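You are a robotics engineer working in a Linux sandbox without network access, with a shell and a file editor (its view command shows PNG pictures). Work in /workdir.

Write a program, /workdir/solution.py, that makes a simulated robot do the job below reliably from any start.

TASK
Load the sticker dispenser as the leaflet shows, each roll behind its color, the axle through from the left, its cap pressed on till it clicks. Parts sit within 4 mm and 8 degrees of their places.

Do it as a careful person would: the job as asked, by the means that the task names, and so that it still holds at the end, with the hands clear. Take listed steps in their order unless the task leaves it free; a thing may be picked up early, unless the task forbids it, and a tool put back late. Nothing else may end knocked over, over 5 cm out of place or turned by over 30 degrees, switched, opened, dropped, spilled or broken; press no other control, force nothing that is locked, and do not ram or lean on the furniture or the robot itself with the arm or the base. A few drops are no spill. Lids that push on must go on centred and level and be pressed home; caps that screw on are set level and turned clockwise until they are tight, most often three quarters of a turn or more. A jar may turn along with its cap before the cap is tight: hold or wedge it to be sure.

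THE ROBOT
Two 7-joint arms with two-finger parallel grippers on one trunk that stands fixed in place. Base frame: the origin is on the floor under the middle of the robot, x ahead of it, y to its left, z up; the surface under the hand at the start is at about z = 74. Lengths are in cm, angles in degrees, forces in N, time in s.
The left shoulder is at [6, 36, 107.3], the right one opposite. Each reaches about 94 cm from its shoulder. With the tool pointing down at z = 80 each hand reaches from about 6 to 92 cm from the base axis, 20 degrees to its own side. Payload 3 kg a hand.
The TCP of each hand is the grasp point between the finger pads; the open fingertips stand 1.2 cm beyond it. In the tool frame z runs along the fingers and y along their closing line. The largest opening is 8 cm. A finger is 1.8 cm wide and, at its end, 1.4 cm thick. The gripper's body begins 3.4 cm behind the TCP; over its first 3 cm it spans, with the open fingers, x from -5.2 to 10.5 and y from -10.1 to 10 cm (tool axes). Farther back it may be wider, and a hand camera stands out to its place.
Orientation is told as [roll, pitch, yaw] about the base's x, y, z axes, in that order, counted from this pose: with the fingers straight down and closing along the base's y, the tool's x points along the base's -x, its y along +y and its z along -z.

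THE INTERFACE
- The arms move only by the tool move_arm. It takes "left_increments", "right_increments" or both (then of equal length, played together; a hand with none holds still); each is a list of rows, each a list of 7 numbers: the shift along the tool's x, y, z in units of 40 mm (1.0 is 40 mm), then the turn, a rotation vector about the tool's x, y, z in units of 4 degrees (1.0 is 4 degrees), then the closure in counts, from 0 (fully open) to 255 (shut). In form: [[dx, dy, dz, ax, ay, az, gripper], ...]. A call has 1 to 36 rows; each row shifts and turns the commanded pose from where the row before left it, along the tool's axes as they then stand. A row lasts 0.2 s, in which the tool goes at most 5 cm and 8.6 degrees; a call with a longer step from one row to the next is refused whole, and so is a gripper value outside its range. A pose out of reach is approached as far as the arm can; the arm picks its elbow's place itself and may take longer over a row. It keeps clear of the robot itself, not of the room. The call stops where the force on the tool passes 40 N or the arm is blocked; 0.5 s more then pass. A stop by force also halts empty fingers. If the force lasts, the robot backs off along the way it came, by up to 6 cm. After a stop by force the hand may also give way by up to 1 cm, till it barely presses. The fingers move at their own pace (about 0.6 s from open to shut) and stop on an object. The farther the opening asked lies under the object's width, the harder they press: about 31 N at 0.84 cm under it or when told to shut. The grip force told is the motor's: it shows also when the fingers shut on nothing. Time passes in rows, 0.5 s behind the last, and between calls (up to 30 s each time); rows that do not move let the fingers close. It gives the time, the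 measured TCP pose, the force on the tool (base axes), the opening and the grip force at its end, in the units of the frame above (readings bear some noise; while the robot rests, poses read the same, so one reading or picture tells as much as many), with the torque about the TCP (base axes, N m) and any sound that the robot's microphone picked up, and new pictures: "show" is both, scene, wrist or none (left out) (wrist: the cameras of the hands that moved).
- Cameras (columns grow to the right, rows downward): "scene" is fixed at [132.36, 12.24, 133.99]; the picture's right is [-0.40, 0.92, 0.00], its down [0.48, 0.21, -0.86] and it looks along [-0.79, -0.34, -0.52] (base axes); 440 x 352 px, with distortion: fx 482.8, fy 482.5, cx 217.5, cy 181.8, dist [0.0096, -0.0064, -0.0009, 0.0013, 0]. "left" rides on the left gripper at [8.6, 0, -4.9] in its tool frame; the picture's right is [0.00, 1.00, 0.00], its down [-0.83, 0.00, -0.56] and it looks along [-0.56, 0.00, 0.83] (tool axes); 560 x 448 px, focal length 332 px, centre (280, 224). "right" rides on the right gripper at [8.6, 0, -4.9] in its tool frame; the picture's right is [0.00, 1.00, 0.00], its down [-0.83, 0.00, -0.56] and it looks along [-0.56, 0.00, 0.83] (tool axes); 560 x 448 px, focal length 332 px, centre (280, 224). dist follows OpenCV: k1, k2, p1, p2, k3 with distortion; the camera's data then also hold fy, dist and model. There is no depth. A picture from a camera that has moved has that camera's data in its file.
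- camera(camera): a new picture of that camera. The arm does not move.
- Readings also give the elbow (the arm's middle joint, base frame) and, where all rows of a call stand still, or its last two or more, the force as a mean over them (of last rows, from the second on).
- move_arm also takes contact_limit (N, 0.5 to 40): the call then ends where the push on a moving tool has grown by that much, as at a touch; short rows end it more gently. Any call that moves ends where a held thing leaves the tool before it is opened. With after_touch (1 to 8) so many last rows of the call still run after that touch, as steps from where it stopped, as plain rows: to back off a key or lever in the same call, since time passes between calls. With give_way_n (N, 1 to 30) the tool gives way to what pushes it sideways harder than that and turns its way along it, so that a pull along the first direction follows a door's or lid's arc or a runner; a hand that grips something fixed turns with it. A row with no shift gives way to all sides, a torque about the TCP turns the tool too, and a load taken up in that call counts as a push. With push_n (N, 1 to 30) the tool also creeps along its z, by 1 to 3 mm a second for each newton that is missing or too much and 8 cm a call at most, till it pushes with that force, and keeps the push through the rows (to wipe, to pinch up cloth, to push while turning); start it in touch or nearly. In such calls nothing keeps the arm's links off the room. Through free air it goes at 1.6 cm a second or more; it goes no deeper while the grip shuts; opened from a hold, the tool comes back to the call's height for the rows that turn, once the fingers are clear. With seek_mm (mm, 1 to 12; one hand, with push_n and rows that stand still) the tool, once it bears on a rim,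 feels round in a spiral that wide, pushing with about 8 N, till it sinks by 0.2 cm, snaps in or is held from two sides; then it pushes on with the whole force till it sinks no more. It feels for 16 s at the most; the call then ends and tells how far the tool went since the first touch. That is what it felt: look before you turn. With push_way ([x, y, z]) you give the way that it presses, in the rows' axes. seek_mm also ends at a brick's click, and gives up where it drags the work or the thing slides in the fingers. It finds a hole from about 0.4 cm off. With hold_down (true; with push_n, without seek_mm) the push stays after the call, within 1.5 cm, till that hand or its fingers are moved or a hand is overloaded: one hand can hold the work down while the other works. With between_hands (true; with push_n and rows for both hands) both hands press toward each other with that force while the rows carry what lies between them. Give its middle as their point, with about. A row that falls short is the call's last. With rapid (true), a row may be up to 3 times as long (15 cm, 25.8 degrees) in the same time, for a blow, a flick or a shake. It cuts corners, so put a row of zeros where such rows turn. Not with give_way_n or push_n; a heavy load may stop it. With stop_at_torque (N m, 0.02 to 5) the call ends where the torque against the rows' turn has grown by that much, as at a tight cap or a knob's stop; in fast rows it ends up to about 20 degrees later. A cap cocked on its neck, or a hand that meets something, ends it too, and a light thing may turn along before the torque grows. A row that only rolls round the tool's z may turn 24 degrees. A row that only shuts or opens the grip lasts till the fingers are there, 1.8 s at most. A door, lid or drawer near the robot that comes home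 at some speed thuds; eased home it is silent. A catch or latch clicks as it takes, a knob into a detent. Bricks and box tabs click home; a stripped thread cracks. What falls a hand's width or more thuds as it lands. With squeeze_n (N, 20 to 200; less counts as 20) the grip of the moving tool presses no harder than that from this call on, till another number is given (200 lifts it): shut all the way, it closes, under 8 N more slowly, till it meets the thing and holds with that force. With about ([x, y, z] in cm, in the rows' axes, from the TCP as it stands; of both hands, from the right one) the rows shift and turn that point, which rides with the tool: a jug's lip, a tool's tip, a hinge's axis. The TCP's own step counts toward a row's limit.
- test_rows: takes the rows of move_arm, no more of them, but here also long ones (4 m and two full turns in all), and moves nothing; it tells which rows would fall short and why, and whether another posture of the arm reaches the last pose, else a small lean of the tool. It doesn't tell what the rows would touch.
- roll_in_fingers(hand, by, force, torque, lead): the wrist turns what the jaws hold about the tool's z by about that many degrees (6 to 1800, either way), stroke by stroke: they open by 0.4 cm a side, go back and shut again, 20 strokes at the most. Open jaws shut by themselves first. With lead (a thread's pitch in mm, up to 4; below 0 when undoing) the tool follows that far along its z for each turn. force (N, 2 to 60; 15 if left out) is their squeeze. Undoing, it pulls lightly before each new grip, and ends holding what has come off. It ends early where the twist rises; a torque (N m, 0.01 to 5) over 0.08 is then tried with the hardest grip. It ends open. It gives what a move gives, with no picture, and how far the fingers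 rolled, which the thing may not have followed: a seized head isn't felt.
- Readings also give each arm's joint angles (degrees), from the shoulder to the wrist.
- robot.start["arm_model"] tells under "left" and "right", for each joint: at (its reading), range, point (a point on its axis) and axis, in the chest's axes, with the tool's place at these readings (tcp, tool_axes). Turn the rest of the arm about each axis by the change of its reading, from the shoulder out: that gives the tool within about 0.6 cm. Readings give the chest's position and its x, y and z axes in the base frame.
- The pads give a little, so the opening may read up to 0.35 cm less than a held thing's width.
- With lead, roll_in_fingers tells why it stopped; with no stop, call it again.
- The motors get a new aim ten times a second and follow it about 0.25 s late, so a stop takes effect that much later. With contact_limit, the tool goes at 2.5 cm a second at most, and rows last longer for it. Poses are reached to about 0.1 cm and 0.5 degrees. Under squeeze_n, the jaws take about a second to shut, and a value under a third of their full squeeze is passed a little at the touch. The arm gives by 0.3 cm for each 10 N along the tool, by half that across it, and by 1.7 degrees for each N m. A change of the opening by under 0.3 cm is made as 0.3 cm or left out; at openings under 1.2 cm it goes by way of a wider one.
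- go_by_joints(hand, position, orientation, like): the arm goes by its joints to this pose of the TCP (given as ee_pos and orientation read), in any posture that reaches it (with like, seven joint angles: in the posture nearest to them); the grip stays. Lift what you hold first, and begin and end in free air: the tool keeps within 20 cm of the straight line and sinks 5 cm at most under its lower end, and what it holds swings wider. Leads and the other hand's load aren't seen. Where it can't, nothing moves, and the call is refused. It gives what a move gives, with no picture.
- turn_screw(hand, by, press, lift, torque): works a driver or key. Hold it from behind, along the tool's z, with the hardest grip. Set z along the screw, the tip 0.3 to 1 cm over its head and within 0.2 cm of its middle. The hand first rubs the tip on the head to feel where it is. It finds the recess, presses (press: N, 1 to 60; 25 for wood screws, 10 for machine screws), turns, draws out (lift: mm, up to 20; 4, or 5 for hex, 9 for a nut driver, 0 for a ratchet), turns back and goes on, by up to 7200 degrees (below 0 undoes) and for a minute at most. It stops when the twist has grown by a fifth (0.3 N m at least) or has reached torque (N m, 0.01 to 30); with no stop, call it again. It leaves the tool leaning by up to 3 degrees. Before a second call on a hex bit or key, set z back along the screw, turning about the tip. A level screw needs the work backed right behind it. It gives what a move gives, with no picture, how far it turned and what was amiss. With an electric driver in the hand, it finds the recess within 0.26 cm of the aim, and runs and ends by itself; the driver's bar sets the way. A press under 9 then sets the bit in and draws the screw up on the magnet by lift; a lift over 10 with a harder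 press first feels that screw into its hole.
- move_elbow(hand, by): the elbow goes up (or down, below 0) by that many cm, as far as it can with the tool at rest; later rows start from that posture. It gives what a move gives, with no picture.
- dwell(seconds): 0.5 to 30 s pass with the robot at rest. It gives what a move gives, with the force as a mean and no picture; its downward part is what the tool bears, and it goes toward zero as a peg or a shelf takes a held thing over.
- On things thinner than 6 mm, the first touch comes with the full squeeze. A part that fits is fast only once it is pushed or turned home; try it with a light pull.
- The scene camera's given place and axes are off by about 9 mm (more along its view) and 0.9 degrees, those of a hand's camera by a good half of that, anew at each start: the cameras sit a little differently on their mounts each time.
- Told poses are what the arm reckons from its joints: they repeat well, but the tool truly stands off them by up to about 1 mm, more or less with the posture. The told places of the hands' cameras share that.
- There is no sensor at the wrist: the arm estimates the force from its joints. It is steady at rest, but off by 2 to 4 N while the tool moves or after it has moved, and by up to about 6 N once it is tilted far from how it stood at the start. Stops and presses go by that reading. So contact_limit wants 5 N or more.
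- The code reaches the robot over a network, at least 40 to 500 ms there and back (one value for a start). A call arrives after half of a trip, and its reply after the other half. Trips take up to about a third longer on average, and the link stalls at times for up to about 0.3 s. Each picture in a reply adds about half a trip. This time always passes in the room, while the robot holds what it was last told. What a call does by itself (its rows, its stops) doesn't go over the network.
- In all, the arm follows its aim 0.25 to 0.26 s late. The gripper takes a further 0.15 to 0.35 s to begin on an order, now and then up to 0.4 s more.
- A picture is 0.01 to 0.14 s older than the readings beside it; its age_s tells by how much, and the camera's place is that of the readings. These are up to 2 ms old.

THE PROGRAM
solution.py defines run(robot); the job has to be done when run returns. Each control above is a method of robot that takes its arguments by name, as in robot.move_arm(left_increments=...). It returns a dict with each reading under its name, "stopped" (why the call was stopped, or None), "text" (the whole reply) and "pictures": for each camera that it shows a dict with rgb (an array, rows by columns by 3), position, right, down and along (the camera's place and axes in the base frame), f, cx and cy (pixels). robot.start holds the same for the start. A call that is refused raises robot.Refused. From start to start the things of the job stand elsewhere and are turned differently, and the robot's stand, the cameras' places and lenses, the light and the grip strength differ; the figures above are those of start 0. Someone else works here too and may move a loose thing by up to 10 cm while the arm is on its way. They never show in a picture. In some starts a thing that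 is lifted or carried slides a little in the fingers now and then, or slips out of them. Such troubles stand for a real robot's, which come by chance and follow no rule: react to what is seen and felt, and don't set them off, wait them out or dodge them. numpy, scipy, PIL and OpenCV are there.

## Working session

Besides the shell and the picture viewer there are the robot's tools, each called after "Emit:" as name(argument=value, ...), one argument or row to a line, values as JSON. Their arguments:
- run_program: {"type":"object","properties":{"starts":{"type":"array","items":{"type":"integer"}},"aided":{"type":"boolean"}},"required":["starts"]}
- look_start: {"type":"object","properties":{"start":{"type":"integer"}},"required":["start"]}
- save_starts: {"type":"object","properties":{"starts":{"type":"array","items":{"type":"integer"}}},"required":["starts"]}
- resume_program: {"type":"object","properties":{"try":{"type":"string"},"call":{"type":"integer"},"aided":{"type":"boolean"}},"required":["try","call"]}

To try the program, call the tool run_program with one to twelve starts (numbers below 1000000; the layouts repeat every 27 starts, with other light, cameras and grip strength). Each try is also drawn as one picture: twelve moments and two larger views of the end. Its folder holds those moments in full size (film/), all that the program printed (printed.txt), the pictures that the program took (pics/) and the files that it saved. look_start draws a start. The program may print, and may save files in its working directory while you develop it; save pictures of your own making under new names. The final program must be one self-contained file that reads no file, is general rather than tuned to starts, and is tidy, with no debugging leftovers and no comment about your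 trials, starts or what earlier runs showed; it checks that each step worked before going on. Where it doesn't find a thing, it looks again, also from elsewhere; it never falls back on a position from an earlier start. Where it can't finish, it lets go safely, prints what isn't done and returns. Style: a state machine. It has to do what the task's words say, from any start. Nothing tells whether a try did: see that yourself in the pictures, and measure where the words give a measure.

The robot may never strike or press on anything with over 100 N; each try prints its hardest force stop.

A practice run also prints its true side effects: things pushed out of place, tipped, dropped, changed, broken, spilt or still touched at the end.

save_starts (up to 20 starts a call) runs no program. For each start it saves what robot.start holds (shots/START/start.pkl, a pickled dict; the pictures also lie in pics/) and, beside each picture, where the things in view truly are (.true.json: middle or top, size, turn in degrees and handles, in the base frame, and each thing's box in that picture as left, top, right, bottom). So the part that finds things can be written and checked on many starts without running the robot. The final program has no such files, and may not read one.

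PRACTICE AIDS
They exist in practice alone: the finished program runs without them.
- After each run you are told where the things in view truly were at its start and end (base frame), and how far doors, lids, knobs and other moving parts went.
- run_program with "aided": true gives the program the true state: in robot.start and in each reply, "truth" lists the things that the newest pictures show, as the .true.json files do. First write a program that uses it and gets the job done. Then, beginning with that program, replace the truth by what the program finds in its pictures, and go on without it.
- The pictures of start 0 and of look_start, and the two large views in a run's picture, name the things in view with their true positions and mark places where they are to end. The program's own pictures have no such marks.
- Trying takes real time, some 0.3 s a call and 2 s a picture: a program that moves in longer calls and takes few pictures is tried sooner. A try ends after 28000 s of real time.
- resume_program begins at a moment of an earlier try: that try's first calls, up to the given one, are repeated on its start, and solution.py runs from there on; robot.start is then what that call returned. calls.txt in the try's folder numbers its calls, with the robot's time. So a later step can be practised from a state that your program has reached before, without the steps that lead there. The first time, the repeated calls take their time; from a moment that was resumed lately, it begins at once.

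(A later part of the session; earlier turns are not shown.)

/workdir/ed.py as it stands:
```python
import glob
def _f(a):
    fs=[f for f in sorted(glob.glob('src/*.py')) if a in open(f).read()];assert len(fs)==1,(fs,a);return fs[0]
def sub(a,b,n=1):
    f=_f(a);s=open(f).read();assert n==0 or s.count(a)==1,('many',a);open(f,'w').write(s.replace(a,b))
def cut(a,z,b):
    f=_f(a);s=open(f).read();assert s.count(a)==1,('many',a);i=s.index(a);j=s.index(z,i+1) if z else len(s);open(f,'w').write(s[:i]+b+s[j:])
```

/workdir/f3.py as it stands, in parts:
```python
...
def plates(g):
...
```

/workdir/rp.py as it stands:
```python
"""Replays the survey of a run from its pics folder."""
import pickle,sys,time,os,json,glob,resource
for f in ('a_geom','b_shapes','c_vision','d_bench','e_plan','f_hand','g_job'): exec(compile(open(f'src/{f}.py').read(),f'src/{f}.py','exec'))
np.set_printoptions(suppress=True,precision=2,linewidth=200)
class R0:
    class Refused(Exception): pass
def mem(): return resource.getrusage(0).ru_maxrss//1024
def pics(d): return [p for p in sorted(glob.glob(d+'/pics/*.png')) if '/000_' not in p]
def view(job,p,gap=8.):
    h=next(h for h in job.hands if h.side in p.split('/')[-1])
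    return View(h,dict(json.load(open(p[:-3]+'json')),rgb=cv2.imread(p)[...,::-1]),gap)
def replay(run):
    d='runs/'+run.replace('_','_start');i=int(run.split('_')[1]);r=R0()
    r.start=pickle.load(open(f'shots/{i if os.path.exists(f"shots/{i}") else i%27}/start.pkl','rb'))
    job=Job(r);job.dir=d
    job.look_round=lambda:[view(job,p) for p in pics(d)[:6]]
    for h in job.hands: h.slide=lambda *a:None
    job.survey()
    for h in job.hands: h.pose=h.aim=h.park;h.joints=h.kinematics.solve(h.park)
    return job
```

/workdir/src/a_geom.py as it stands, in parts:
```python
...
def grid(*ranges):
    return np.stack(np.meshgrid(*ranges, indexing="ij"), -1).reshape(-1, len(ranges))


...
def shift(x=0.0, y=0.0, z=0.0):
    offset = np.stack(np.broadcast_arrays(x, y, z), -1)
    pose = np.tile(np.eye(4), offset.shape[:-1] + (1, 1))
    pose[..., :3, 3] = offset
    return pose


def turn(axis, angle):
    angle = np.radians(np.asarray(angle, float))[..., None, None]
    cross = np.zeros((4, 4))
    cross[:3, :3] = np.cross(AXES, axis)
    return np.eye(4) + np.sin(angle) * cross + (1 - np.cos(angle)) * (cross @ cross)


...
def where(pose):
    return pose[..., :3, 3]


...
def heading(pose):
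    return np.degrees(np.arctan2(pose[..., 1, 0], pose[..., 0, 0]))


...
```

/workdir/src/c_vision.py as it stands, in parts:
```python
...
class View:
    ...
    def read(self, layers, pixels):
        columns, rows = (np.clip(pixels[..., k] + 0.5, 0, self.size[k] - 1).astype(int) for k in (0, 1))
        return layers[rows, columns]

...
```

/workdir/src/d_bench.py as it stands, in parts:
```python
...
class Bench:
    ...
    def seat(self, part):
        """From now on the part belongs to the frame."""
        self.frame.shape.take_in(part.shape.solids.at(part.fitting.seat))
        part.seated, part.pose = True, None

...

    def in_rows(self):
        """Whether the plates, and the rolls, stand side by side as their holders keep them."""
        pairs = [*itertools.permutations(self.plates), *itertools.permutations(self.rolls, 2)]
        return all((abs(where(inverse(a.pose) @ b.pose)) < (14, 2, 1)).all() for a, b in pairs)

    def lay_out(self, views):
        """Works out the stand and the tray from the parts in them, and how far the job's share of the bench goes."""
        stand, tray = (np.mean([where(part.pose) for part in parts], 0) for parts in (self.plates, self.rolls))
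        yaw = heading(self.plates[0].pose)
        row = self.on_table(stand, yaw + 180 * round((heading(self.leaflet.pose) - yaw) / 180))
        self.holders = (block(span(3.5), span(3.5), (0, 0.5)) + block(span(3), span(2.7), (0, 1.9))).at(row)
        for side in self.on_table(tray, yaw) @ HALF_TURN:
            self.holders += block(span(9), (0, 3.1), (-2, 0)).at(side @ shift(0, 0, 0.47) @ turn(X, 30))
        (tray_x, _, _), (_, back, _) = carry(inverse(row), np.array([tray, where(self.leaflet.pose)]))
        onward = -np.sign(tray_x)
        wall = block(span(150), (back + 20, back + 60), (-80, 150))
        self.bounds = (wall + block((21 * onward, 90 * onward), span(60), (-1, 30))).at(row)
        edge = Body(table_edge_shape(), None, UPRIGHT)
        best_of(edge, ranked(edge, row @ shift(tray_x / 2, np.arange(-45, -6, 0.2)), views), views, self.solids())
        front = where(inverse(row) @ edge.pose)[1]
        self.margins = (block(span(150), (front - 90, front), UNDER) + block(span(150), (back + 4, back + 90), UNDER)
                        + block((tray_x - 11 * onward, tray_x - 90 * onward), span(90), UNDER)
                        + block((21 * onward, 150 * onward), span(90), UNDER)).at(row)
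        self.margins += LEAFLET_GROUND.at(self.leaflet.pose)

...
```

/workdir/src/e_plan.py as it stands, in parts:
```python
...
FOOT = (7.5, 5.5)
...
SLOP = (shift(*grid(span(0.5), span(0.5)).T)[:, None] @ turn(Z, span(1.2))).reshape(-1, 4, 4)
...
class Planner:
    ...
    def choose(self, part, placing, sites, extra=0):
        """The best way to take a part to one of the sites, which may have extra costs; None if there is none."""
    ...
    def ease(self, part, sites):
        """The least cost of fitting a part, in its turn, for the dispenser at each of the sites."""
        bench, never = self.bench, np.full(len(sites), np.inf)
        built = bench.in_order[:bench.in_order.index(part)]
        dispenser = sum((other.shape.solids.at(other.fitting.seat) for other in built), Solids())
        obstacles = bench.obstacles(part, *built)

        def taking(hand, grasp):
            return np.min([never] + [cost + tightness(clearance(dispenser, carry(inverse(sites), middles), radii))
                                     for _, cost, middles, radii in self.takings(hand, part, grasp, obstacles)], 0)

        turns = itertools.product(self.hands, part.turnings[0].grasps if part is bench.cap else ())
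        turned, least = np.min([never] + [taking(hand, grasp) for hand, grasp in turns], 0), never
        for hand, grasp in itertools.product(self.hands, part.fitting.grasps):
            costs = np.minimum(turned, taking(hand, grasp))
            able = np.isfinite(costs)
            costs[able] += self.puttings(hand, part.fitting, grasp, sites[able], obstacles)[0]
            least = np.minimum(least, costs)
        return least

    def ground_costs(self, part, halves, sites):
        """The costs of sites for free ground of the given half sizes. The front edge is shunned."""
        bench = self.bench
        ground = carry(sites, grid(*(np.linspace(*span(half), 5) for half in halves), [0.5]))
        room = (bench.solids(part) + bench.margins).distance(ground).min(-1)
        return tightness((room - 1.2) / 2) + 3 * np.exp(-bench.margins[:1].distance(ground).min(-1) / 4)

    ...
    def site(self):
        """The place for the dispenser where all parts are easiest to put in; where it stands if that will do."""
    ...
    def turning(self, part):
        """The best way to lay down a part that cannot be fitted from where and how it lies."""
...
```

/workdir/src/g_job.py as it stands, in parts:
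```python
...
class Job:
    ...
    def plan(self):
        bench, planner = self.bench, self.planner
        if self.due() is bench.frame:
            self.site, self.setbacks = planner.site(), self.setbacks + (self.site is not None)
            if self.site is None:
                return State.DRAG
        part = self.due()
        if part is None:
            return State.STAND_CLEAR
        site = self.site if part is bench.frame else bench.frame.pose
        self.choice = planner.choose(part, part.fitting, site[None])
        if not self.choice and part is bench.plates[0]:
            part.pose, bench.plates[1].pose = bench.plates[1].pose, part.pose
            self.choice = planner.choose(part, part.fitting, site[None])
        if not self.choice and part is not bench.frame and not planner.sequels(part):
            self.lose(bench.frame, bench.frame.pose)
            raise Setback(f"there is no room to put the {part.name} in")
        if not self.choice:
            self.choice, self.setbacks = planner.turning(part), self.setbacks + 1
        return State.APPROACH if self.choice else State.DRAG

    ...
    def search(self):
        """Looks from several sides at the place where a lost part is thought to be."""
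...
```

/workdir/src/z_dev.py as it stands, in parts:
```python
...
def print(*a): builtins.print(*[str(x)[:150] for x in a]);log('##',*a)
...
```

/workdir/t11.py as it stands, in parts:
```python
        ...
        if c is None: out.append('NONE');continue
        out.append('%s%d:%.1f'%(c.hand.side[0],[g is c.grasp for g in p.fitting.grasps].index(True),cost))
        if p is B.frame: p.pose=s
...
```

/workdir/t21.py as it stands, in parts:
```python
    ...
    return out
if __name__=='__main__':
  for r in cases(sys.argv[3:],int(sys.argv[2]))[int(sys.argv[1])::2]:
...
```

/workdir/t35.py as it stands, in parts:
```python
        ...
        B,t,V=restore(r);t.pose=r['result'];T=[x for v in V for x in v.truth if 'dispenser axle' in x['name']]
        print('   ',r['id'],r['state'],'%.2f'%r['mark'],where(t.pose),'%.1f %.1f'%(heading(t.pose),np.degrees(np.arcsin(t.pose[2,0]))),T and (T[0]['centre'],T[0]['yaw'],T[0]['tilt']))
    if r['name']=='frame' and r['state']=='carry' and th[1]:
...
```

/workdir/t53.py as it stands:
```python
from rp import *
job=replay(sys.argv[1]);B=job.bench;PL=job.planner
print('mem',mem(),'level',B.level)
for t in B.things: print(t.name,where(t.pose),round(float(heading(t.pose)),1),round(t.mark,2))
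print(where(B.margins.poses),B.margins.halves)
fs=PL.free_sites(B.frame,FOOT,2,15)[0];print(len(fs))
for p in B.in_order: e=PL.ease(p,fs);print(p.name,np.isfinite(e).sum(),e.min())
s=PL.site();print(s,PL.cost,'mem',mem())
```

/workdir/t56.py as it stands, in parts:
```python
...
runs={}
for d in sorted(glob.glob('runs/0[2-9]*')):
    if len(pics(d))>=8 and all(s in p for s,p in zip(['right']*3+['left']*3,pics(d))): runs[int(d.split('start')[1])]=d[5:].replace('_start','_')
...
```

Emit:
run_program(
  starts=[500,501,502,503,504,505,506,507,508,509,510,511],
)

```text
start 500: the program ran to its end; ended at 528 s after 293 calls; force stops 0; side effects: none; picture: runs/042_start500/film.png
truly, at the start (base frame, cm): dispenser frame middle [61.1, -22.1, 77.0], turned 15.0 degrees; green sticker roll middle [31.2, -15.6, 77.7], turned -36.0 degrees; yellow sticker roll middle [43.2, -15.9, 77.7], turned -36.0 degrees; red sticker roll middle [37.2, -15.8, 77.7], turned -35.0 degrees; spacer plate middle [76.6, -8.6, 78.3], turned 179.0 degrees; spacer plate middle [72.1, -8.5, 78.3], turned 179.0 degrees; dispenser axle middle [59.4, -7.6, 76.3], turned -91.0 degrees; guide bar middle [35.0, -6.1, 74.7], turned -32.0 degrees; axle cap middle [44.0, -2.4, 75.0], turned 106.0 degrees; leaflet middle [55.8, -41.7, 87.3], turned 177.0 degrees
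truly, at the end (base frame, cm): dispenser frame middle [55.9, -21.1, 77.0], turned -25.0 degrees; green sticker roll middle [52.8, -18.1, 78.3], turned 65.0 degrees; yellow sticker roll middle [56.6, -19.9, 78.3], turned 65.0 degrees; red sticker roll middle [60.0, -21.5, 78.4], turned 65.0 degrees; spacer plate middle [58.3, -20.8, 78.9], turned -25.0 degrees; spacer plate middle [54.7, -19.0, 78.9], turned -26.0 degrees; dispenser axle middle [56.4, -19.8, 78.3], turned 65.0 degrees; guide bar middle [54.4, -24.1, 77.3], turned 155.0 degrees; axle cap middle [63.0, -22.9, 78.3], turned -115.0 degrees
The dispenser is loaded.

start 501: the program ran to its end; ended at 974 s after 581 calls; force stops 0; side effects: sticker cap on the floor; picture: runs/042_start501/film.png
truly, at the start (base frame, cm): dispenser frame middle [58.9, -23.1, 77.0], turned -109.0 degrees; green sticker roll middle [28.8, -16.5, 77.7], turned -38.0 degrees; yellow sticker roll middle [40.8, -17.2, 77.7], turned -38.0 degrees; red sticker roll middle [34.8, -16.9, 77.7], turned -37.0 degrees; spacer plate middle [74.4, -11.0, 78.3], turned 177.0 degrees; spacer plate middle [69.9, -10.7, 78.3], turned 177.0 degrees; dispenser axle middle [57.2, -9.5, 76.3], turned -93.0 degrees; guide bar middle [46.3, -5.7, 74.7], turned -88.0 degrees; axle cap middle [52.5, -3.2, 75.0], turned 57.0 degrees; leaflet middle [52.4, -44.2, 87.3], turned 178.0 degrees
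truly, at the end (base frame, cm): dispenser frame middle [53.7, -23.0, 77.0], turned -20.0 degrees; green sticker roll middle [50.4, -20.3, 78.3], turned -110.0 degrees; yellow sticker roll middle [54.3, -21.7, 78.3], turned 70.0 degrees; red sticker roll middle [58.1, -23.1, 78.4], turned 70.0 degrees; spacer plate middle [56.1, -22.3, 78.9], turned 160.0 degrees; spacer plate middle [52.3, -21.0, 78.9], turned -20.0 degrees; dispenser axle middle [54.0, -21.6, 78.3], turned 70.0 degrees; guide bar middle [46.3, -5.7, 74.7], turned -87.0 degrees
Setback in CARRY: stopped (left hand): the held thing left the tool; the commanded pose is now the measured one
Not in place: cap, guide bar

start 502: the program ran to its end; ended at 645 s after 327 calls; force stops 0; side effects: none; picture: runs/042_start502/film.png
truly, at the start (base frame, cm): dispenser frame middle [63.6, -17.9, 77.0], turned -65.0 degrees; green sticker roll middle [32.6, -16.2, 77.7], turned -31.0 degrees; yellow sticker roll middle [44.6, -15.5, 77.7], turned -31.0 degrees; red sticker roll middle [38.6, -15.9, 77.7], turned -30.0 degrees; spacer plate middle [77.3, -5.4, 78.3], turned -176.0 degrees; spacer plate middle [72.8, -5.7, 78.3], turned -176.0 degrees; dispenser axle middle [60.0, -5.9, 76.3], turned -86.0 degrees; guide bar middle [61.5, 4.7, 74.7], turned -85.0 degrees; axle cap middle [51.2, 2.7, 75.0], turned 109.0 degrees; leaflet middle [61.2, -41.0, 87.3], turned -179.0 degrees
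truly, at the end (base frame, cm): dispenser frame middle [58.1, -20.0, 77.0], turned -15.0 degrees; green sticker roll middle [54.5, -17.6, 78.3], turned -105.0 degrees; yellow sticker roll middle [58.7, -18.7, 78.3], turned 75.0 degrees; red sticker roll middle [62.4, -19.7, 78.3], turned 75.0 degrees; spacer plate middle [60.4, -19.1, 78.9], turned 164.0 degrees; spacer plate middle [56.5, -18.1, 78.9], turned 165.0 degrees; dispenser axle middle [58.3, -18.6, 78.3], turned 75.0 degrees; guide bar middle [57.3, -23.2, 77.3], turned 165.0 degrees; axle cap middle [65.4, -20.5, 78.3], turned -105.0 degrees
Setback in APPROACH: the frame is not where it should be
The dispenser is loaded.

start 503: the program ran to its end; ended at 523 s after 324 calls; force stops 0; side effects: none; picture: runs/042_start503/film.png
truly, at the start (base frame, cm): dispenser frame middle [78.8, -5.8, 77.0], turned 43.0 degrees; green sticker roll middle [52.5, -20.6, 77.7], turned 3.0 degrees; yellow sticker roll middle [61.9, -13.2, 77.7], turned 3.0 degrees; red sticker roll middle [57.2, -16.9, 77.7], turned 4.0 degrees; spacer plate middle [83.1, 13.6, 78.3], turned -142.0 degrees; spacer plate middle [79.6, 10.8, 78.3], turned -142.0 degrees; dispenser axle middle [69.2, 3.4, 76.3], turned -52.0 degrees; guide bar middle [54.7, 6.2, 74.7], turned -164.0 degrees; axle cap middle [55.2, -2.7, 75.0], turned 22.0 degrees; leaflet middle [86.2, -24.7, 87.3], turned -138.0 degrees
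truly, at the end (base frame, cm): dispenser frame middle [46.4, -7.1, 77.0], turned -66.0 degrees; green sticker roll middle [46.0, -3.0, 78.3], turned 24.0 degrees; yellow sticker roll middle [47.6, -6.6, 78.4], turned 24.0 degrees; red sticker roll middle [49.3, -10.3, 78.3], turned -156.0 degrees; spacer plate middle [48.5, -8.4, 78.9], turned -66.0 degrees; spacer plate middle [46.8, -4.7, 78.9], turned -66.0 degrees; dispenser axle middle [47.6, -6.4, 78.3], turned 24.0 degrees; guide bar middle [43.3, -8.6, 77.3], turned 114.0 degrees; axle cap middle [50.6, -13.1, 78.3], turned 24.0 degrees
Setback in INSERT: the frame is not in the fingers
The dispenser is loaded.

start 504: the program ran to its end; ended at 817 s after 322 calls; force stops 1, the hardest at 40 N; side effects: none; picture: runs/042_start504/film.png
truly, at the start (base frame, cm): dispenser frame middle [69.1, -12.5, 77.0], turned -143.0 degrees; green sticker roll middle [40.8, -10.5, 77.7], turned -30.0 degrees; yellow sticker roll middle [52.7, -9.4, 77.7], turned -30.0 degrees; red sticker roll middle [46.8, -10.0, 77.7], turned -29.0 degrees; spacer plate middle [85.1, 1.5, 78.3], turned -175.0 degrees; spacer plate middle [80.7, 1.1, 78.3], turned -175.0 degrees; dispenser axle middle [67.9, 0.6, 76.3], turned -85.0 degrees; guide bar middle [67.9, 12.2, 74.7], turned -102.0 degrees; axle cap middle [50.9, 2.4, 75.0], turned 99.0 degrees; leaflet middle [68.2, -33.6, 87.3], turned -176.0 degrees
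truly, at the end (base frame, cm): dispenser frame middle [68.8, -12.2, 77.0], turned 177.0 degrees; green sticker roll middle [40.8, -10.5, 77.7], turned -30.0 degrees; yellow sticker roll middle [52.7, -9.4, 77.7], turned -30.0 degrees; red sticker roll middle [46.8, -10.0, 77.7], turned -29.0 degrees; spacer plate middle [85.1, 1.5, 78.3], turned -175.0 degrees; spacer plate middle [80.7, 1.1, 78.3], turned -175.0 degrees; dispenser axle middle [67.9, 0.6, 76.3], turned -85.0 degrees; guide bar middle [67.9, 12.2, 74.7], turned -102.0 degrees; axle cap middle [50.9, 2.4, 75.0], turned 99.0 degrees
Setback in DRAG: stopped in row 3 (right hand): the force on the tool passed its limit at 40 N (the readings are from after the stop); the commanded pose is now the measured one
Not in place: left plate, right plate, green roll, yellow roll, red roll, axle, cap, guide bar

start 505: the simulator could not run this start; take another

start 506: the program ran to its end; ended at 689 s after 350 calls; force stops 0; side effects: none; picture: runs/042_start506/film.png
truly, at the start (base frame, cm): dispenser frame middle [55.5, -28.2, 77.0], turned 31.0 degrees; green sticker roll middle [29.2, -24.0, 77.7], turned -35.0 degrees; yellow sticker roll middle [41.2, -24.1, 77.7], turned -35.0 degrees; red sticker roll middle [35.2, -24.0, 77.7], turned -34.0 degrees; spacer plate middle [74.5, -16.2, 78.3], turned 180.0 degrees; spacer plate middle [70.0, -16.2, 78.3], turned 180.0 degrees; dispenser axle middle [57.2, -15.5, 76.3], turned -90.0 degrees; guide bar middle [62.7, -4.4, 74.7], turned 37.0 degrees; axle cap middle [53.4, -8.9, 75.0], turned -57.0 degrees; leaflet middle [56.9, -50.1, 87.3], turned 177.0 degrees
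truly, at the end (base frame, cm): dispenser frame middle [43.1, -9.9, 77.0], turned -90.0 degrees; green sticker roll middle [44.5, -5.8, 78.3], turned 180.0 degrees; yellow sticker roll middle [44.5, -10.1, 78.3], turned 0.0 degrees; red sticker roll middle [44.5, -13.9, 78.3], turned 180.0 degrees; spacer plate middle [44.6, -11.9, 78.9], turned -90.0 degrees; spacer plate middle [44.6, -7.9, 78.9], turned 90.0 degrees; dispenser axle middle [44.5, -9.8, 78.3], turned 0.0 degrees; guide bar middle [39.7, -9.9, 77.3], turned 90.0 degrees; axle cap middle [44.5, -17.1, 78.3], turned 180.0 degrees
Setback in GRASP: stopped in row 5 (right hand): the held thing left the tool; the commanded pose is now the measured one
Setback in VERIFY: the cap is not where it should be
The dispenser is loaded.

start 507: the program ran to its end; ended at 628 s after 335 calls; force stops 0; side effects: none; picture: runs/042_start507/film.png
truly, at the start (base frame, cm): dispenser frame middle [58.3, -20.4, 77.0], turned 75.0 degrees; green sticker roll middle [32.9, -14.5, 77.7], turned -37.0 degrees; yellow sticker roll middle [44.8, -15.0, 77.7], turned -38.0 degrees; red sticker roll middle [38.9, -14.7, 77.7], turned -36.0 degrees; spacer plate middle [78.4, -8.5, 78.3], turned 177.0 degrees; spacer plate middle [73.9, -8.3, 78.3], turned 177.0 degrees; dispenser axle middle [61.2, -7.1, 76.3], turned -93.0 degrees; guide bar middle [41.8, 2.4, 74.7], turned 87.0 degrees; axle cap middle [49.0, -1.1, 75.0], turned 101.0 degrees; leaflet middle [62.0, -41.6, 87.3], turned 177.0 degrees
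truly, at the end (base frame, cm): dispenser frame middle [57.3, -20.8, 77.0], turned -26.0 degrees; green sticker roll middle [54.3, -17.8, 78.3], turned -116.0 degrees; yellow sticker roll middle [57.8, -19.5, 78.4], turned 64.0 degrees; red sticker roll middle [61.6, -21.3, 78.3], turned -116.0 degrees; spacer plate middle [59.7, -20.4, 78.9], turned 154.0 degrees; spacer plate middle [56.1, -18.7, 78.9], turned -26.0 degrees; dispenser axle middle [57.7, -19.4, 78.3], turned 64.0 degrees; guide bar middle [55.8, -23.8, 77.3], turned -26.0 degrees; axle cap middle [64.3, -22.6, 78.3], turned -116.0 degrees
Setback in GRASP: stopped in row 5 (left hand): the held thing left the tool; the commanded pose is now the measured one
The dispenser is loaded.

start 508: the program ran to its end; ended at 530 s after 295 calls; force stops 0; side effects: none; picture: runs/042_start508/film.png
truly, at the start (base frame, cm): dispenser frame middle [60.9, -24.8, 77.0], turned 93.0 degrees; green sticker roll middle [35.3, -22.7, 77.7], turned -30.0 degrees; yellow sticker roll middle [47.2, -21.6, 77.7], turned -30.0 degrees; red sticker roll middle [41.3, -22.2, 77.7], turned -29.0 degrees; spacer plate middle [79.6, -10.7, 78.3], turned -175.0 degrees; spacer plate middle [75.2, -11.1, 78.3], turned -175.0 degrees; dispenser axle middle [62.3, -11.7, 76.3], turned -85.0 degrees; guide bar middle [62.8, -2.3, 74.7], turned 22.0 degrees; axle cap middle [46.5, -5.6, 75.0], turned 124.0 degrees; leaflet middle [58.4, -45.4, 87.3], turned -175.0 degrees
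truly, at the end (base frame, cm): dispenser frame middle [37.5, -7.1, 77.0], turned -85.0 degrees; green sticker roll middle [38.5, -2.9, 78.3], turned -175.0 degrees; yellow sticker roll middle [38.9, -6.9, 78.3], turned 5.0 degrees; red sticker roll middle [39.2, -10.9, 78.4], turned 5.0 degrees; spacer plate middle [39.1, -9.0, 78.9], turned 95.0 degrees; spacer plate middle [38.7, -4.9, 78.9], turned -85.0 degrees; dispenser axle middle [38.9, -6.7, 78.3], turned 5.0 degrees; guide bar middle [34.1, -7.4, 77.3], turned -85.0 degrees; axle cap middle [39.5, -14.0, 78.3], turned -175.0 degrees
The dispenser is loaded.

start 509: the program ran to its end; ended at 514 s after 318 calls; force stops 0; side effects: none; picture: runs/042_start509/film.png
truly, at the start (base frame, cm): dispenser frame middle [62.9, -20.4, 77.0], turned -153.0 degrees; green sticker roll middle [33.2, -15.9, 77.7], turned -34.0 degrees; yellow sticker roll middle [45.2, -15.6, 77.7], turned -34.0 degrees; red sticker roll middle [39.2, -15.8, 77.7], turned -33.0 degrees; spacer plate middle [78.3, -7.0, 78.3], turned -179.0 degrees; spacer plate middle [73.8, -7.1, 78.3], turned -179.0 degrees; dispenser axle middle [61.0, -6.7, 76.3], turned -89.0 degrees; guide bar middle [56.6, 2.0, 74.7], turned -165.0 degrees; axle cap middle [46.1, -5.4, 75.0], turned 140.0 degrees; leaflet middle [64.1, -39.9, 87.3], turned -179.0 degrees
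truly, at the end (base frame, cm): dispenser frame middle [57.8, -18.7, 77.0], turned -25.0 degrees; green sticker roll middle [54.9, -15.8, 78.4], turned 65.0 degrees; yellow sticker roll middle [58.4, -17.4, 78.3], turned 65.0 degrees; red sticker roll middle [62.0, -19.1, 78.4], turned 65.0 degrees; spacer plate middle [60.3, -18.3, 78.9], turned -25.0 degrees; spacer plate middle [56.6, -16.7, 78.9], turned -25.0 degrees; dispenser axle middle [58.3, -17.4, 78.3], turned 65.0 degrees; guide bar middle [56.4, -21.8, 77.3], turned 155.0 degrees; axle cap middle [64.9, -20.5, 78.3], turned -115.0 degrees
Setback in GRASP: stopped in row 6 (right hand): the held thing left the tool; the commanded pose is now the measured one
The dispenser is loaded.

start 510: the program ran to its end; ended at 817 s after 416 calls; force stops 0; side effects: none; picture: runs/042_start510/film.png
truly, at the start (base frame, cm): dispenser frame middle [56.1, -27.6, 77.0], turned 87.0 degrees; green sticker roll middle [27.7, -21.3, 77.7], turned -37.0 degrees; yellow sticker roll middle [39.7, -21.8, 77.7], turned -37.0 degrees; red sticker roll middle [33.7, -21.6, 77.7], turned -36.0 degrees; spacer plate middle [73.2, -15.2, 78.3], turned 178.0 degrees; spacer plate middle [68.7, -15.0, 78.3], turned 178.0 degrees; dispenser axle middle [56.0, -13.9, 76.3], turned -92.0 degrees; guide bar middle [54.6, -6.5, 74.7], turned -147.0 degrees; axle cap middle [36.9, -10.7, 75.0], turned -50.0 degrees; leaflet middle [47.8, -48.7, 87.3], turned -180.0 degrees
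truly, at the end (base frame, cm): dispenser frame middle [52.2, -26.0, 77.0], turned -15.0 degrees; green sticker roll middle [48.4, -23.6, 78.3], turned 75.0 degrees; yellow sticker roll middle [52.5, -24.6, 78.3], turned -105.0 degrees; red sticker roll middle [56.4, -25.7, 78.3], turned 75.0 degrees; spacer plate middle [54.5, -25.2, 78.9], turned 165.0 degrees; spacer plate middle [50.6, -24.2, 78.9], turned 165.0 degrees; dispenser axle middle [52.4, -24.6, 78.3], turned 75.0 degrees; guide bar middle [51.2, -29.3, 77.3], turned -15.0 degrees; axle cap middle [59.4, -26.6, 78.3], turned 75.0 degrees
Setback in GRASP: stopped in row 5 (left hand): the held thing left the tool; the commanded pose is now the measured one
Setback in GRASP: the guide bar is not in the fingers
Setback in CARRY: stopped (left hand): the held thing left the tool; the commanded pose is now the measured one
The dispenser is loaded.

start 511: the program ran to its end; ended at 598 s after 321 calls; force stops 0; side effects: none; picture: runs/042_start511/film.png
truly, at the start (base frame, cm): dispenser frame middle [63.2, -20.6, 77.0], turned -162.0 degrees; green sticker roll middle [36.4, -15.3, 77.7], turned -38.0 degrees; yellow sticker roll middle [48.4, -16.0, 77.7], turned -38.0 degrees; red sticker roll middle [42.4, -15.6, 77.7], turned -37.0 degrees; spacer plate middle [82.0, -9.8, 78.3], turned 177.0 degrees; spacer plate middle [77.5, -9.5, 78.3], turned 177.0 degrees; dispenser axle middle [64.8, -8.2, 76.3], turned -93.0 degrees; guide bar middle [72.7, 3.8, 74.7], turned -30.0 degrees; axle cap middle [57.8, -1.9, 75.0], turned -97.0 degrees; leaflet middle [52.1, -41.4, 87.3], turned 175.0 degrees
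truly, at the end (base frame, cm): dispenser frame middle [49.2, 0.9, 77.0], turned 85.0 degrees; green sticker roll middle [47.4, -2.9, 78.3], turned -5.0 degrees; yellow sticker roll middle [47.8, 1.0, 78.4], turned 175.0 degrees; red sticker roll middle [48.1, 4.8, 78.3], turned 175.0 degrees; spacer plate middle [48.0, 3.0, 78.9], turned 84.0 degrees; spacer plate middle [47.6, -1.0, 78.9], turned -95.0 degrees; dispenser axle middle [47.8, 0.8, 78.3], turned 175.0 degrees; guide bar middle [52.5, 0.6, 77.3], turned -95.0 degrees; axle cap middle [48.4, 8.1, 78.3], turned 175.0 degrees
Setback in GRASP: stopped in row 6 (right hand): the held thing left the tool; the commanded pose is now the measured one
The dispenser is loaded.
```

```bash
cd /workdir; python t53.py 042_504; python t53.py 040_450 | tail -22;  python t11.py 126
```

```text
mem 278 level 74.0
frame [ 69.03 -12.41  74.  ] -143.0 0.32
leaflet [ 67.5  -23.95  73.74] -176.3 0.59
green roll [ 40.7  -10.45  77.7 ] 5.5 0.39
yellow roll [52.66 -9.34 77.7 ] -175.0 0.46
red roll [46.68 -9.9  77.7 ] 5.6 0.44
left plate [85.16  1.64 78.3 ] -174.7 0.54
right plate [80.68  1.25 78.3 ] -174.7 0.53
axle [67.86  0.87 76.28] -175.7 0.44
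cap [50.86  2.42 75.  ] -72.0 0.48
guide bar [67.92 12.53 74.7 ] 78.2 0.52
[[ 76.96  65.05  36.79]
 [ 89.67 -69.06  36.79]
 [ -4.34  -6.83  36.79]
 [168.11   9.51  36.79]
 [ 68.12 -33.78  36.5 ]] [[150.   45.   37.8]
 [150.   43.   37.8]
 [ 39.5  90.   37.8]
 [ 64.5  90.   37.8]
 [ 22.   10.   37.8]]
338
frame 338 0.0
left plate 0 inf
right plate 337 0.75
green roll 337 0.0038949940811133163
yellow roll 338 0.0038654688988088983
red roll 336 0.003255896545335772
axle 6 1.2100612992160185
cap 47 0.5778560498719775
guide bar 331 0.18777777777662008
None 209.75084448197325 mem 278
 [ 89.62 -69.39  36.8 ]
 [ -4.26  -6.79  36.8 ]
 [168.17   9.25  36.8 ]
 [ 68.41 -34.22  36.75]] [[150.   45.   37.8]
 [150.   43.   37.8]
 [ 39.5  90.   37.8]
 [ 64.5  90.   37.8]
 [ 22.   10.   37.8]]
336
frame 336 0.0
left plate 336 0.75
right plate 328 1.35
green roll 335 0.004116302590446012
yellow roll 336 0.0040723615965859855
red roll 334 0.0036704422247367304
axle 6 1.2059832054635338
cap 45 0.577856049871991
guide bar 326 0.18777777777666935
[[-0.09 -1.    0.   42.  ]
 [ 1.   -0.09  0.    4.5 ]
 [ 0.    0.    1.   74.  ]
 [ 0.    0.    0.    1.  ]] 10.88385603480118 mem 276
126 18+3s 10.4 [ 69 -12] -143 -> [42  4] 95 r9:1.0 l5:0.8 l3:1.4 l1:0.1 r0:0.0 r0:0.1 r3:1.7 Tl[ 69 -12] l0:0.9 l3:0.2
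```

View /workdir/runs/042_start501/film.png

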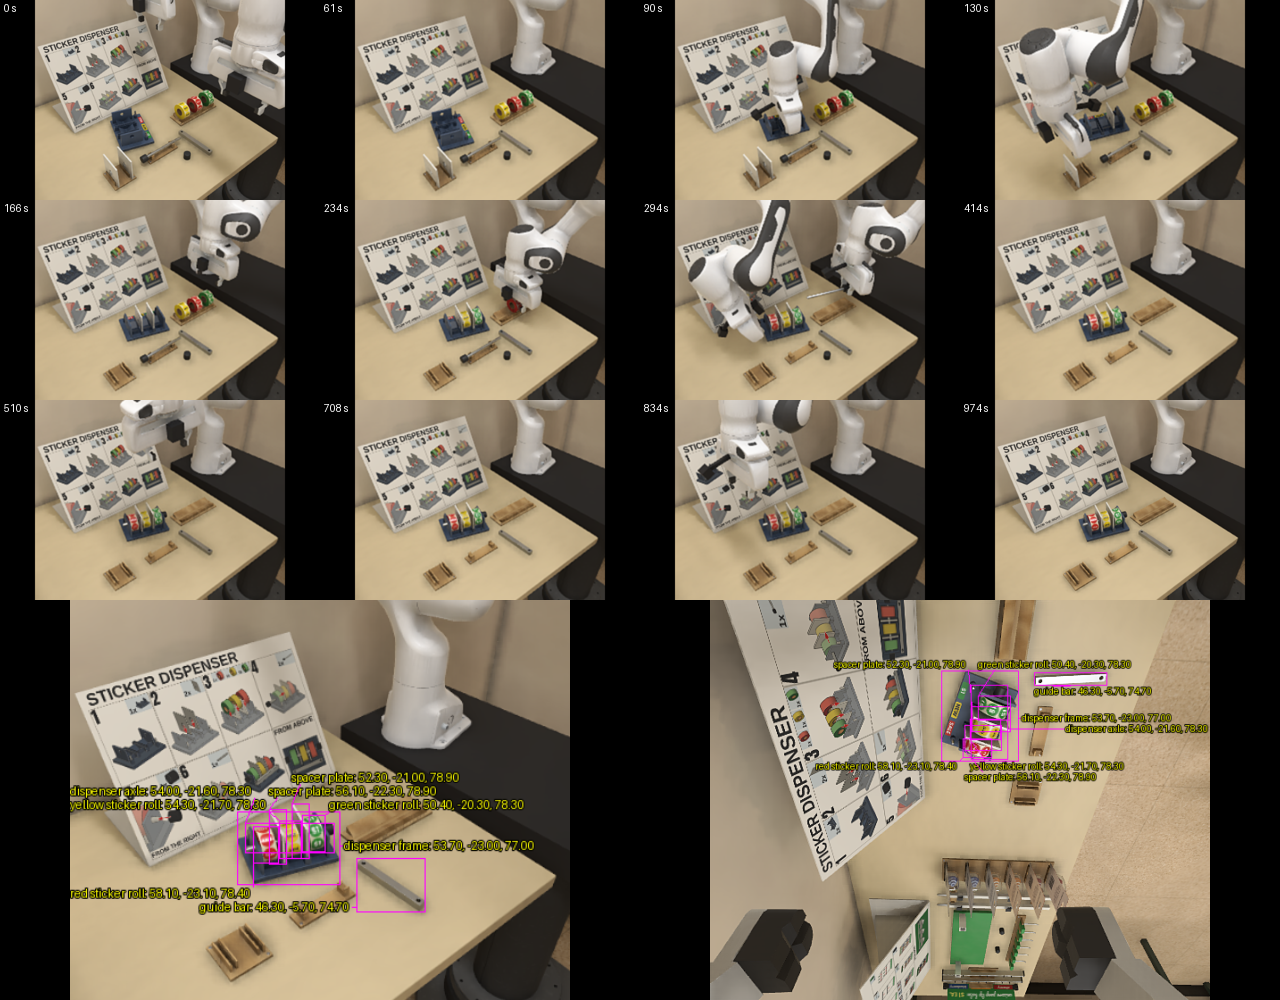

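```bash
cd /workdir; cat > q.py <<'E'
from ed import *
sub('''        turned, least = np.min([never] + [taking(hand, grasp) for hand, grasp in turns], 0), never
        for hand, grasp in itertools.product(self.hands, part.fitting.grasps):
            costs = np.minimum(turned, taking(hand, grasp))
''','''        turned, least = np.min([never] + [taking(hand, grasp) for hand, grasp in turns], 0), never
        means = list(itertools.product(self.hands, part.fitting.grasps))
        takings = np.minimum(turned, [taking(hand, grasp) for hand, grasp in means])
        if np.isinf(takings).all() and part is not bench.frame:
            takings[:] = 10
        for (hand, grasp), costs in zip(means, takings):
''')
sub('''        """The least cost of fitting a part, in its turn, for the dispenser at each of the sites."""
''','''        """The least cost of fitting a part, in its turn, for the dispenser at each of the sites.

        A part that cannot be taken as it lies counts as one that will be laid down anew.
        """
''')
sub('''        stand, tray = (np.mean(''','''        if where(self.plates[0].pose)[0] > where(self.plates[1].pose)[0]:
            self.swap_plates()
        stand, tray = (np.mean(''')
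sub('''    def in_rows(self):''','''    def swap_plates(self):
        """The plates are alike, so either may go in first."""
        for plate, pose in zip(self.plates, [plate.pose for plate in self.plates[::-1]]):
            plate.pose = plate.home = pose

    def in_rows(self):''')
sub('''            part.pose, bench.plates[1].pose = bench.plates[1].pose, part.pose
''','''            bench.swap_plates()
''')
E
python q.py; python t53.py 042_504 | tail -4
cat > t60.py <<'E'
import glob,re
for f in sorted(glob.glob('runs/0[2-4]*/log.txt')):
    L=open(f).read().split('\n');part=None;t0=None;st=None
    for k,l in enumerate(L):
        if l.startswith('PLANNED'): part=re.sub(r' \[.*','',l[8:])
        if l.isupper() and ' ' not in l: st=l;t0=None if l=='GRASP' else t0;g0=None
        m=re.match(r'\s+\d+ (mo|go) (.) ([\d.]+) \[(.*?)\] F \[.*?\] g ([\d.]+)',l)
        if m:
            t,p,g=float(m[3]),eval(m[4]),float(m[5])
            if st=='GRASP' and t0 is None and g0 and g<g0-.3 and abs(p[2]-pz)<.5 and p[2]<83 and n>1: t0,p0=t,p
            n=0 if g0 is None else n+1
            if 'left the tool' in l and t0:
                end=next((x for x in L[k:] if x.startswith('LOCATE')),'')
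                e=re.search(r' (0\.\d\d) \[.*\[([^\[]*)\]$',end)
                print(f[5:-8].replace('_start','_'),part,st,m[1],'dt %.1f-%.1f'%(tp-t0,t-t0),'d',[round(a-b) for a,b in zip(p,p0)],e and (e[1],[round(float(a)-b) for a,b in zip(e[2].split(),p)][:2]))
            g0,pz,tp=g,p[2],t
E
python t60.py | sed 's/, /,/g'
```

```text
[[-0.09 -1.    0.   42.  ]
 [ 1.   -0.09  0.    4.5 ]
 [ 0.    0.    1.   74.  ]
 [ 0.    0.    0.    1.  ]] 11.100065737105094 mem 278
020_113 cap left  3 CARRY go dt 3.4-6.8 d [-11,9,12] None
020_133 green roll left  1 GRASP mo dt 0.0-2.2 d [0,0,7] None
020_133 cap right turn 0 CARRY go dt 3.6-5.2 d [0,0,11] None
023_141 frame right  0 GRASP mo dt 0.0-1.9 d [0,0,8] ('0.70',[0,-1])
023_142 frame left  0 GRASP mo dt 0.0-1.9 d [0,0,7] ('0.63',[0,1])
023_142 left plate right  4 GRASP mo dt 0.0-1.8 d [0,0,8] ('0.39',[-3,0])
023_142 left plate right turn[] 0 CARRY go dt 3.2-4.7 d [0,0,12] ('0.44',[0,0])
023_142 left plate right turn[] 0 CARRY go dt 3.3-6.8 d [0,0,7] ('0.40',[0,0])
023_142 left plate right  9 GRASP mo dt 0.0-1.6 d [0,0,6] ('0.39',[-3,1])
023_142 left plate right  9 CARRY go dt 8.8-14.2 d [-20,3,25] ('0.31',[1,12])
023_146 green roll left  0 CARRY go dt 3.9-5.9 d [1,1,12] ('0.54',[0,-1])
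023_147 guide bar right  0 CARRY go dt 3.1-4.7 d [-2,0,12] ('0.73',[1,0])
025_152 guide bar right  3 GRASP mo dt 0.0-1.8 d [0,0,9] ('0.71',[0,0])
025_154 red roll left  1 GRASP mo dt 0.0-1.7 d [0,0,5] ('0.56',[0,0])
025_154 red roll left  1 GRASP mo dt 0.0-2.0 d [0,0,7] ('0.56',[0,0])
025_158 green roll left  0 GRASP mo dt 0.0-1.5 d [0,0,6] ('0.60',[0,0])
025_158 cap right  1 GRASP mo dt 1.9-3.0 d [0,0,12] ('0.53',[2,8])
025_158 guide bar right  0 GRASP mo dt 0.0-1.5 d [0,0,6] ('0.68',[0,-2])
025_159 cap right turn[0] 0 CARRY go dt 3.0-4.6 d [0,0,12] ('0.55',[-5,-4])
028_162 left plate right  0 CARRY go dt 3.2-5.0 d [-5,2,12] ('0.12',[-10,-10])
028_163 left plate right turn[] 0 INSERT mo dt 8.6-12.1 d [-43,16,0] ('0.49',[0,0])
028_165 left plate right  0 GRASP mo dt 0.0-1.5 d [0,0,6] ('0.71',[0,0])
028_166 right plate right  8 CARRY go dt 2.8-4.9 d [-16,14,15] ('0.38',[4,1])
029_161 right plate left turn[] 0 INSERT mo dt 11.6-13.5 d [7,12,4] ('0.75',[-1,2])
029_161 right plate left turn[] 0 GRASP mo dt 0.0-1.8 d [0,0,9] ('0.77',[0,0])
029_170 frame left  0 CARRY go dt 3.7-6.5 d [0,0,12] ('0.82',[-1,-1])
029_170 right plate left turn[0] 2 CARRY go dt 3.7-9.2 d [-1,-1,22] ('0.72',[-5,-2])
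031_179 cap left turn[0] 0 GRASP mo dt 0.0-1.8 d [0,0,8] ('0.46',[-1,-1])
031_179 cap right  0 GRASP mo dt 0.0-1.8 d [0,0,7] ('0.54',[-7,4])
031_179 guide bar left  0 GRASP mo dt 2.1-3.5 d [0,0,12] ('0.65',[1,-3])
031_179 guide bar right turn[] 0 GRASP mo dt 0.0-1.3 d [0,0,5] ('0.65',[0,0])
033_406 green roll left  1 GRASP mo dt 0.0-1.4 d [0,0,7] ('0.52',[0,0])
033_406 green roll left  0 GRASP mo dt 0.0-1.9 d [0,0,9] ('0.54',[1,0])
033_408 frame right  3 GRASP mo dt 0.0-1.7 d [0,0,7] ('0.75',[0,1])
033_409 green roll left  1 GRASP mo dt 0.0-1.4 d [0,0,6] ('0.52',[0,0])
033_409 green roll left  1 GRASP mo dt 0.0-1.3 d [0,0,6] ('0.54',[0,0])
034_415 left plate left  4 GRASP mo dt 0.0-1.4 d [0,0,5] ('0.68',[0,0])
034_415 cap left turn[0] 0 CARRY go dt 3.0-6.3 d [-3,-3,11] ('0.53',[17,1])
034_418 green roll left  0 GRASP mo dt 0.0-1.2 d [0,0,5] ('0.46',[0,0])
036_427 left plate right  4 GRASP mo dt 0.0-1.7 d [0,0,6] ('0.74',[0,0])
036_427 red roll left  0 GRASP mo dt 0.0-1.3 d [0,0,5] ('0.59',[0,0])
036_427 guide bar left  0 GRASP mo dt 2.0-3.1 d [0,0,12] ('0.56',[0,0])
036_428 frame right  3 GRASP mo dt 0.0-1.3 d [0,0,6] ('0.56',[-1,1])
036_428 frame right  3 GRASP mo dt 0.0-2.0 d [0,0,9] ('0.56',[-1,1])
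036_428 green roll left  1 GRASP mo dt 0.0-1.5 d [0,0,7] ('0.44',[0,0])
036_431 left plate left  0 GRASP mo dt 1.7-2.8 d [0,0,11] ('0.56',[-6,0])
036_431 cap right  1 CARRY go dt 2.7-4.0 d [0,1,12] ('0.42',[-1,-4])
037_427 left plate right  4 GRASP mo dt 0.0-1.9 d [0,0,8] ('0.72',[0,0])
038_427 left plate right  4 GRASP mo dt 0.0-1.6 d [0,0,5] ('0.72',[0,0])
038_440 left plate right  4 GRASP mo dt 0.0-2.6 d [0,0,9] ('0.60',[0,1])
038_440 right plate right  0 GRASP mo dt 0.0-1.9 d [0,0,6] ('0.62',[0,0])
039_427 green roll left  0 GRASP mo dt 2.0-3.3 d [0,0,12] ('0.57',[0,0])
039_435 frame right  3 GRASP mo dt 0.0-1.8 d [0,0,8] ('0.83',[0,1])
039_435 frame right  0 GRASP mo dt 0.0-1.8 d [0,0,9] ('0.81',[0,1])
039_441 cap right turn[0] 0 CARRY go dt 3.0-5.1 d [2,-1,11] ('0.58',[0,3])
040_442 cap left turn[0] 0 GRASP mo dt 0.0-1.8 d [0,0,9] ('0.45',[-8,-2])
040_445 left plate right  4 CARRY go dt 2.8-6.3 d [-11,-10,11] ('0.60',[11,4])
040_445 yellow roll left  0 GRASP mo dt 0.0-1.3 d [0,0,5] ('0.54',[0,0])
040_447 cap left turn[0] 0 INSERT mo dt 10.4-12.3 d [-16,0,3] ('0.47',[-7,1])
040_447 cap right  1 CARRY go dt 3.1-5.1 d [16,-5,12] ('0.52',[5,0])
040_448 right plate right  0 GRASP mo dt 0.0-1.4 d [0,0,5] ('0.68',[0,0])
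```

```bash
cd /workdir; cat > t61.py <<'E'
from rp import *
runs={}
for d in sorted(glob.glob('runs/0[2-9]*')):
    if len(pics(d))>=8 and all(s in p for s,p in zip(['right']*3+['left']*3,pics(d))): runs[int(d.split('start')[1])]=d[5:].replace('_start','_')
def chain(job):
    B,PL=job.bench,job.planner;s=PL.site()
    if s is None: return ['NOSITE']
    out=['%.1f'%PL.cost,where(s)[:2].astype(int),round(heading(s))];rng=np.random.default_rng(0)
    for p in B.in_order:
        if p is B.frame and (s==p.pose).all(): out.append('stay');continue
        cost=PL.ease(p,s[None])[0]
        if p is B.cap:
            c=PL.turning(p)
            if c is None: out.append('NOTURN');continue
            p.pose=c.site@c.placing.seat
        c=PL.choose(p,p.fitting,s[None])
        if c is None: out.append('NONE');continue
        out.append('%s%d:%.1f'%(c.hand.side[0],[g is c.grasp for g in p.fitting.grasps].index(True),cost))
        if p is B.frame: s=p.pose=s@shift(*rng.normal(size=2)*.2)@turn(Z,rng.normal()*.6)
        else: B.seat(p)
    return out
if __name__=='__main__':
  for run in [runs[i] for i in sorted(runs,key=lambda i:(i%27,i))][int(sys.argv[1])::2]:
    job=replay(run);print(int(run.split('_')[1])%27,run,*chain(job),'mem',mem(),flush=True)
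E
export OMP_NUM_THREADS=1; python t61.py 0 >/tmp/c1 2>&1 & python t61.py 1 > /tmp/c2 2>&1; wait; echo done
```

```text
Still running in the background as job /tmp/bash_jobs.1000/4f5892f7c719 (pid 14443).
```

```bash
cd /workdir; while pgrep -f "t61.py [01]$" >/dev/null; do sleep 5; done; cat /tmp/c1 /tmp/c2 | wc -l; cat /tmp/c1 /tmp/c2 | grep -E "NO|Error|Traceback" | cut -c1-160; cat /tmp/c1 /tmp/c2 | sort -n | awk '{a[$1]=a[$1]" "$3; if($NF>m)m=$NF} END{for(k=0;k<27;k++) printf "%d:%s | ",k,a[k]; print m}' | fold -w 180
```

```text
121
0: 8.4 8.5 | 1: 3.7 3.6 3.9 | 2: 4.4 4.2 4.4 | 3: 7.7 7.7 7.1 7.8 | 4: 9.0 9.1 9.2 9.1 | 5: 9.0 8.5 9.1 9.1 8.1 9.1 | 6: 6.4 6.4 6.5 6.4 6.4 | 7: 3.9 4.4 4.0 4.4 3.9 | 8: 2.9 2.9 2
.9 3.2 3.0 | 9: 9.7 9.8 9.8 9.8 9.6 | 10: 4.9 5.0 5.0 5.0 4.8 | 11: 61.5 37.5 61.5 37.6 | 12: 8.2 8.2 8.3 8.3 | 13: 3.3 3.3 3.4 3.5 | 14: 4.3 4.3 4.2 4.1 4.2 | 15: 3.3 3.3 3.3 3.3 
3.2 | 16: 3.0 3.0 3.4 3.2 3.1 | 17: 9.1 8.8 8.5 8.6 8.5 8.6 | 18: 10.9 10.8 10.7 10.9 11.1 | 19: 6.8 6.7 6.7 | 20: 6.3 6.4 6.1 6.1 6.4 | 21: 5.8 5.8 5.8 | 22: 10.5 10.4 10.8 10.4 1
0.4 | 23: 7.0 6.9 6.9 7.0 6.9 7.1 | 24: 6.1 6.1 6.2 6.2 6.2 | 25: 4.7 4.7 4.7 4.7 4.7 | 26: 5.3 5.3 5.3 5.3 | 461
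```

```bash
cd /workdir; grep -h "^11 " /tmp/c1 /tmp/c2; python t11.py 119; cat > t62.py <<'E'
from rp import *
job=replay(sys.argv[1]);B,PL=job.bench,job.planner;s=PL.site();print(where(s),heading(s),PL.cost,'leaflet',where(B.leaflet.pose),heading(B.leaflet.pose))
for p in B.parts: print(p.name,PL.ease(p,s@SLOP))
fine=(shift(*grid(np.arange(62,73,.5),np.arange(-20,-10,.5),[74]).T)[:,None]@turn(Z,np.arange(-75,-25,2.5))).reshape(-1,4,4)
g=PL.ground_costs(B.frame,FOOT,fine);fine,g=fine[np.isfinite(g)],g[np.isfinite(g)];print(len(fine))
e=PL.ease(B.axle,fine)
for k in np.argsort(e+g)[:8]: print(where(fine[k]),round(heading(fine[k]),1),'%.1f %.1f'%(g[k],e[k]),PL.ease(B.axle,fine[k]@SLOP))
E
python t62.py 040_443
```

```text
11 030_173 37.5 [ 67 -16] -45 r0:0.0 r1:0.8 r3:1.4 l0:0.0 r1:0.0 r0:0.0 l3:4.6 r1:0.6 r0:0.2 mem 361
11 040_443 37.6 [ 67 -16] -45 r0:0.0 r1:0.8 r3:1.4 l0:0.0 r0:0.0 r1:0.0 l3:4.6 r1:0.6 r0:0.2 mem 361
11 023_146 61.5 [ 67 -16] -50 r0:0.0 r5:0.8 r3:1.4 l0:0.0 r0:0.0 r0:0.0 l3:4.9 r1:0.6 r3:0.2 mem 394
11 036_416 61.5 [ 67 -16] -50 r0:0.0 r1:0.8 r3:1.4 l0:0.0 r0:0.0 r0:0.0 l3:4.8 r1:0.6 r0:0.2 mem 394
119 12+2s 13.8 [ 70 -18] 4 -> [ 67 -16] -50 r0:0.0 r1:0.8 r3:1.4 l0:0.0 r1:0.0 r0:0.0 l3:4.6 Tl[60  6] r1:0.7 r0:0.1
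[ 67.29 -16.    74.  ] -45.000000000000014 37.58802493618679 leaflet [ 65.81 -29.26  73.84] 178.85094752821666
left plate [0.75 0.75 0.75 0.75 0.75 0.75 0.75 0.75]
right plate [1.35 1.35 1.35 1.35 1.35 1.35 1.35 1.35]
green roll [0. 0. 0. 0. 0. 0. 0. 0.]
yellow roll [0. 0. 0. 0. 0. 0. 0. 0.]
red roll [0.02 0.02 0.02 0.02 0.02 0.02 0.02 0.02]
axle [4.42 4.3  4.14 4.59 5.01 5.33 4.98  inf]
cap [0.58 0.58 0.58 0.58 0.62 0.59 0.58 0.58]
guide bar [0.19 0.19 0.19 0.19 0.19 0.19 0.19 0.19]
1874
[ 67.5 -16.   74. ] -47.5 0.9 4.5 [4.55 4.4  4.18 4.2   inf 5.04 4.61 5.46]
[ 67. -16.  74.] -47.5 1.0 4.5 [4.56 4.41 4.19 4.13  inf 5.03 4.59 4.59]
[ 68. -16.  74.] -47.5 0.9 4.6 [4.54 4.39 4.18 4.79  inf 5.44 5.05  inf]
[ 68.5 -16.   74. ] -50.0 0.9 4.6 [4.68 4.52 4.26 4.48  inf  inf 4.91 6.84]
[ 68. -16.  74.] -50.0 0.9 4.6 [4.68 4.53 4.25 4.19  inf  inf 4.77 5.03]
[ 67.5 -16.   74. ] -45.0 0.9 4.7 [4.41 4.35 4.2  4.59 5.05 5.84 5.54  inf]
[ 67.5 -16.   74. ] -50.0 0.9 4.7 [4.69 4.54 4.26 4.19  inf  inf 4.78 4.63]
[ 67.5 -16.5  74. ] -47.5 0.7 4.9 [5.02 4.79 4.42 4.35  inf  inf 5.08 5.79]
```

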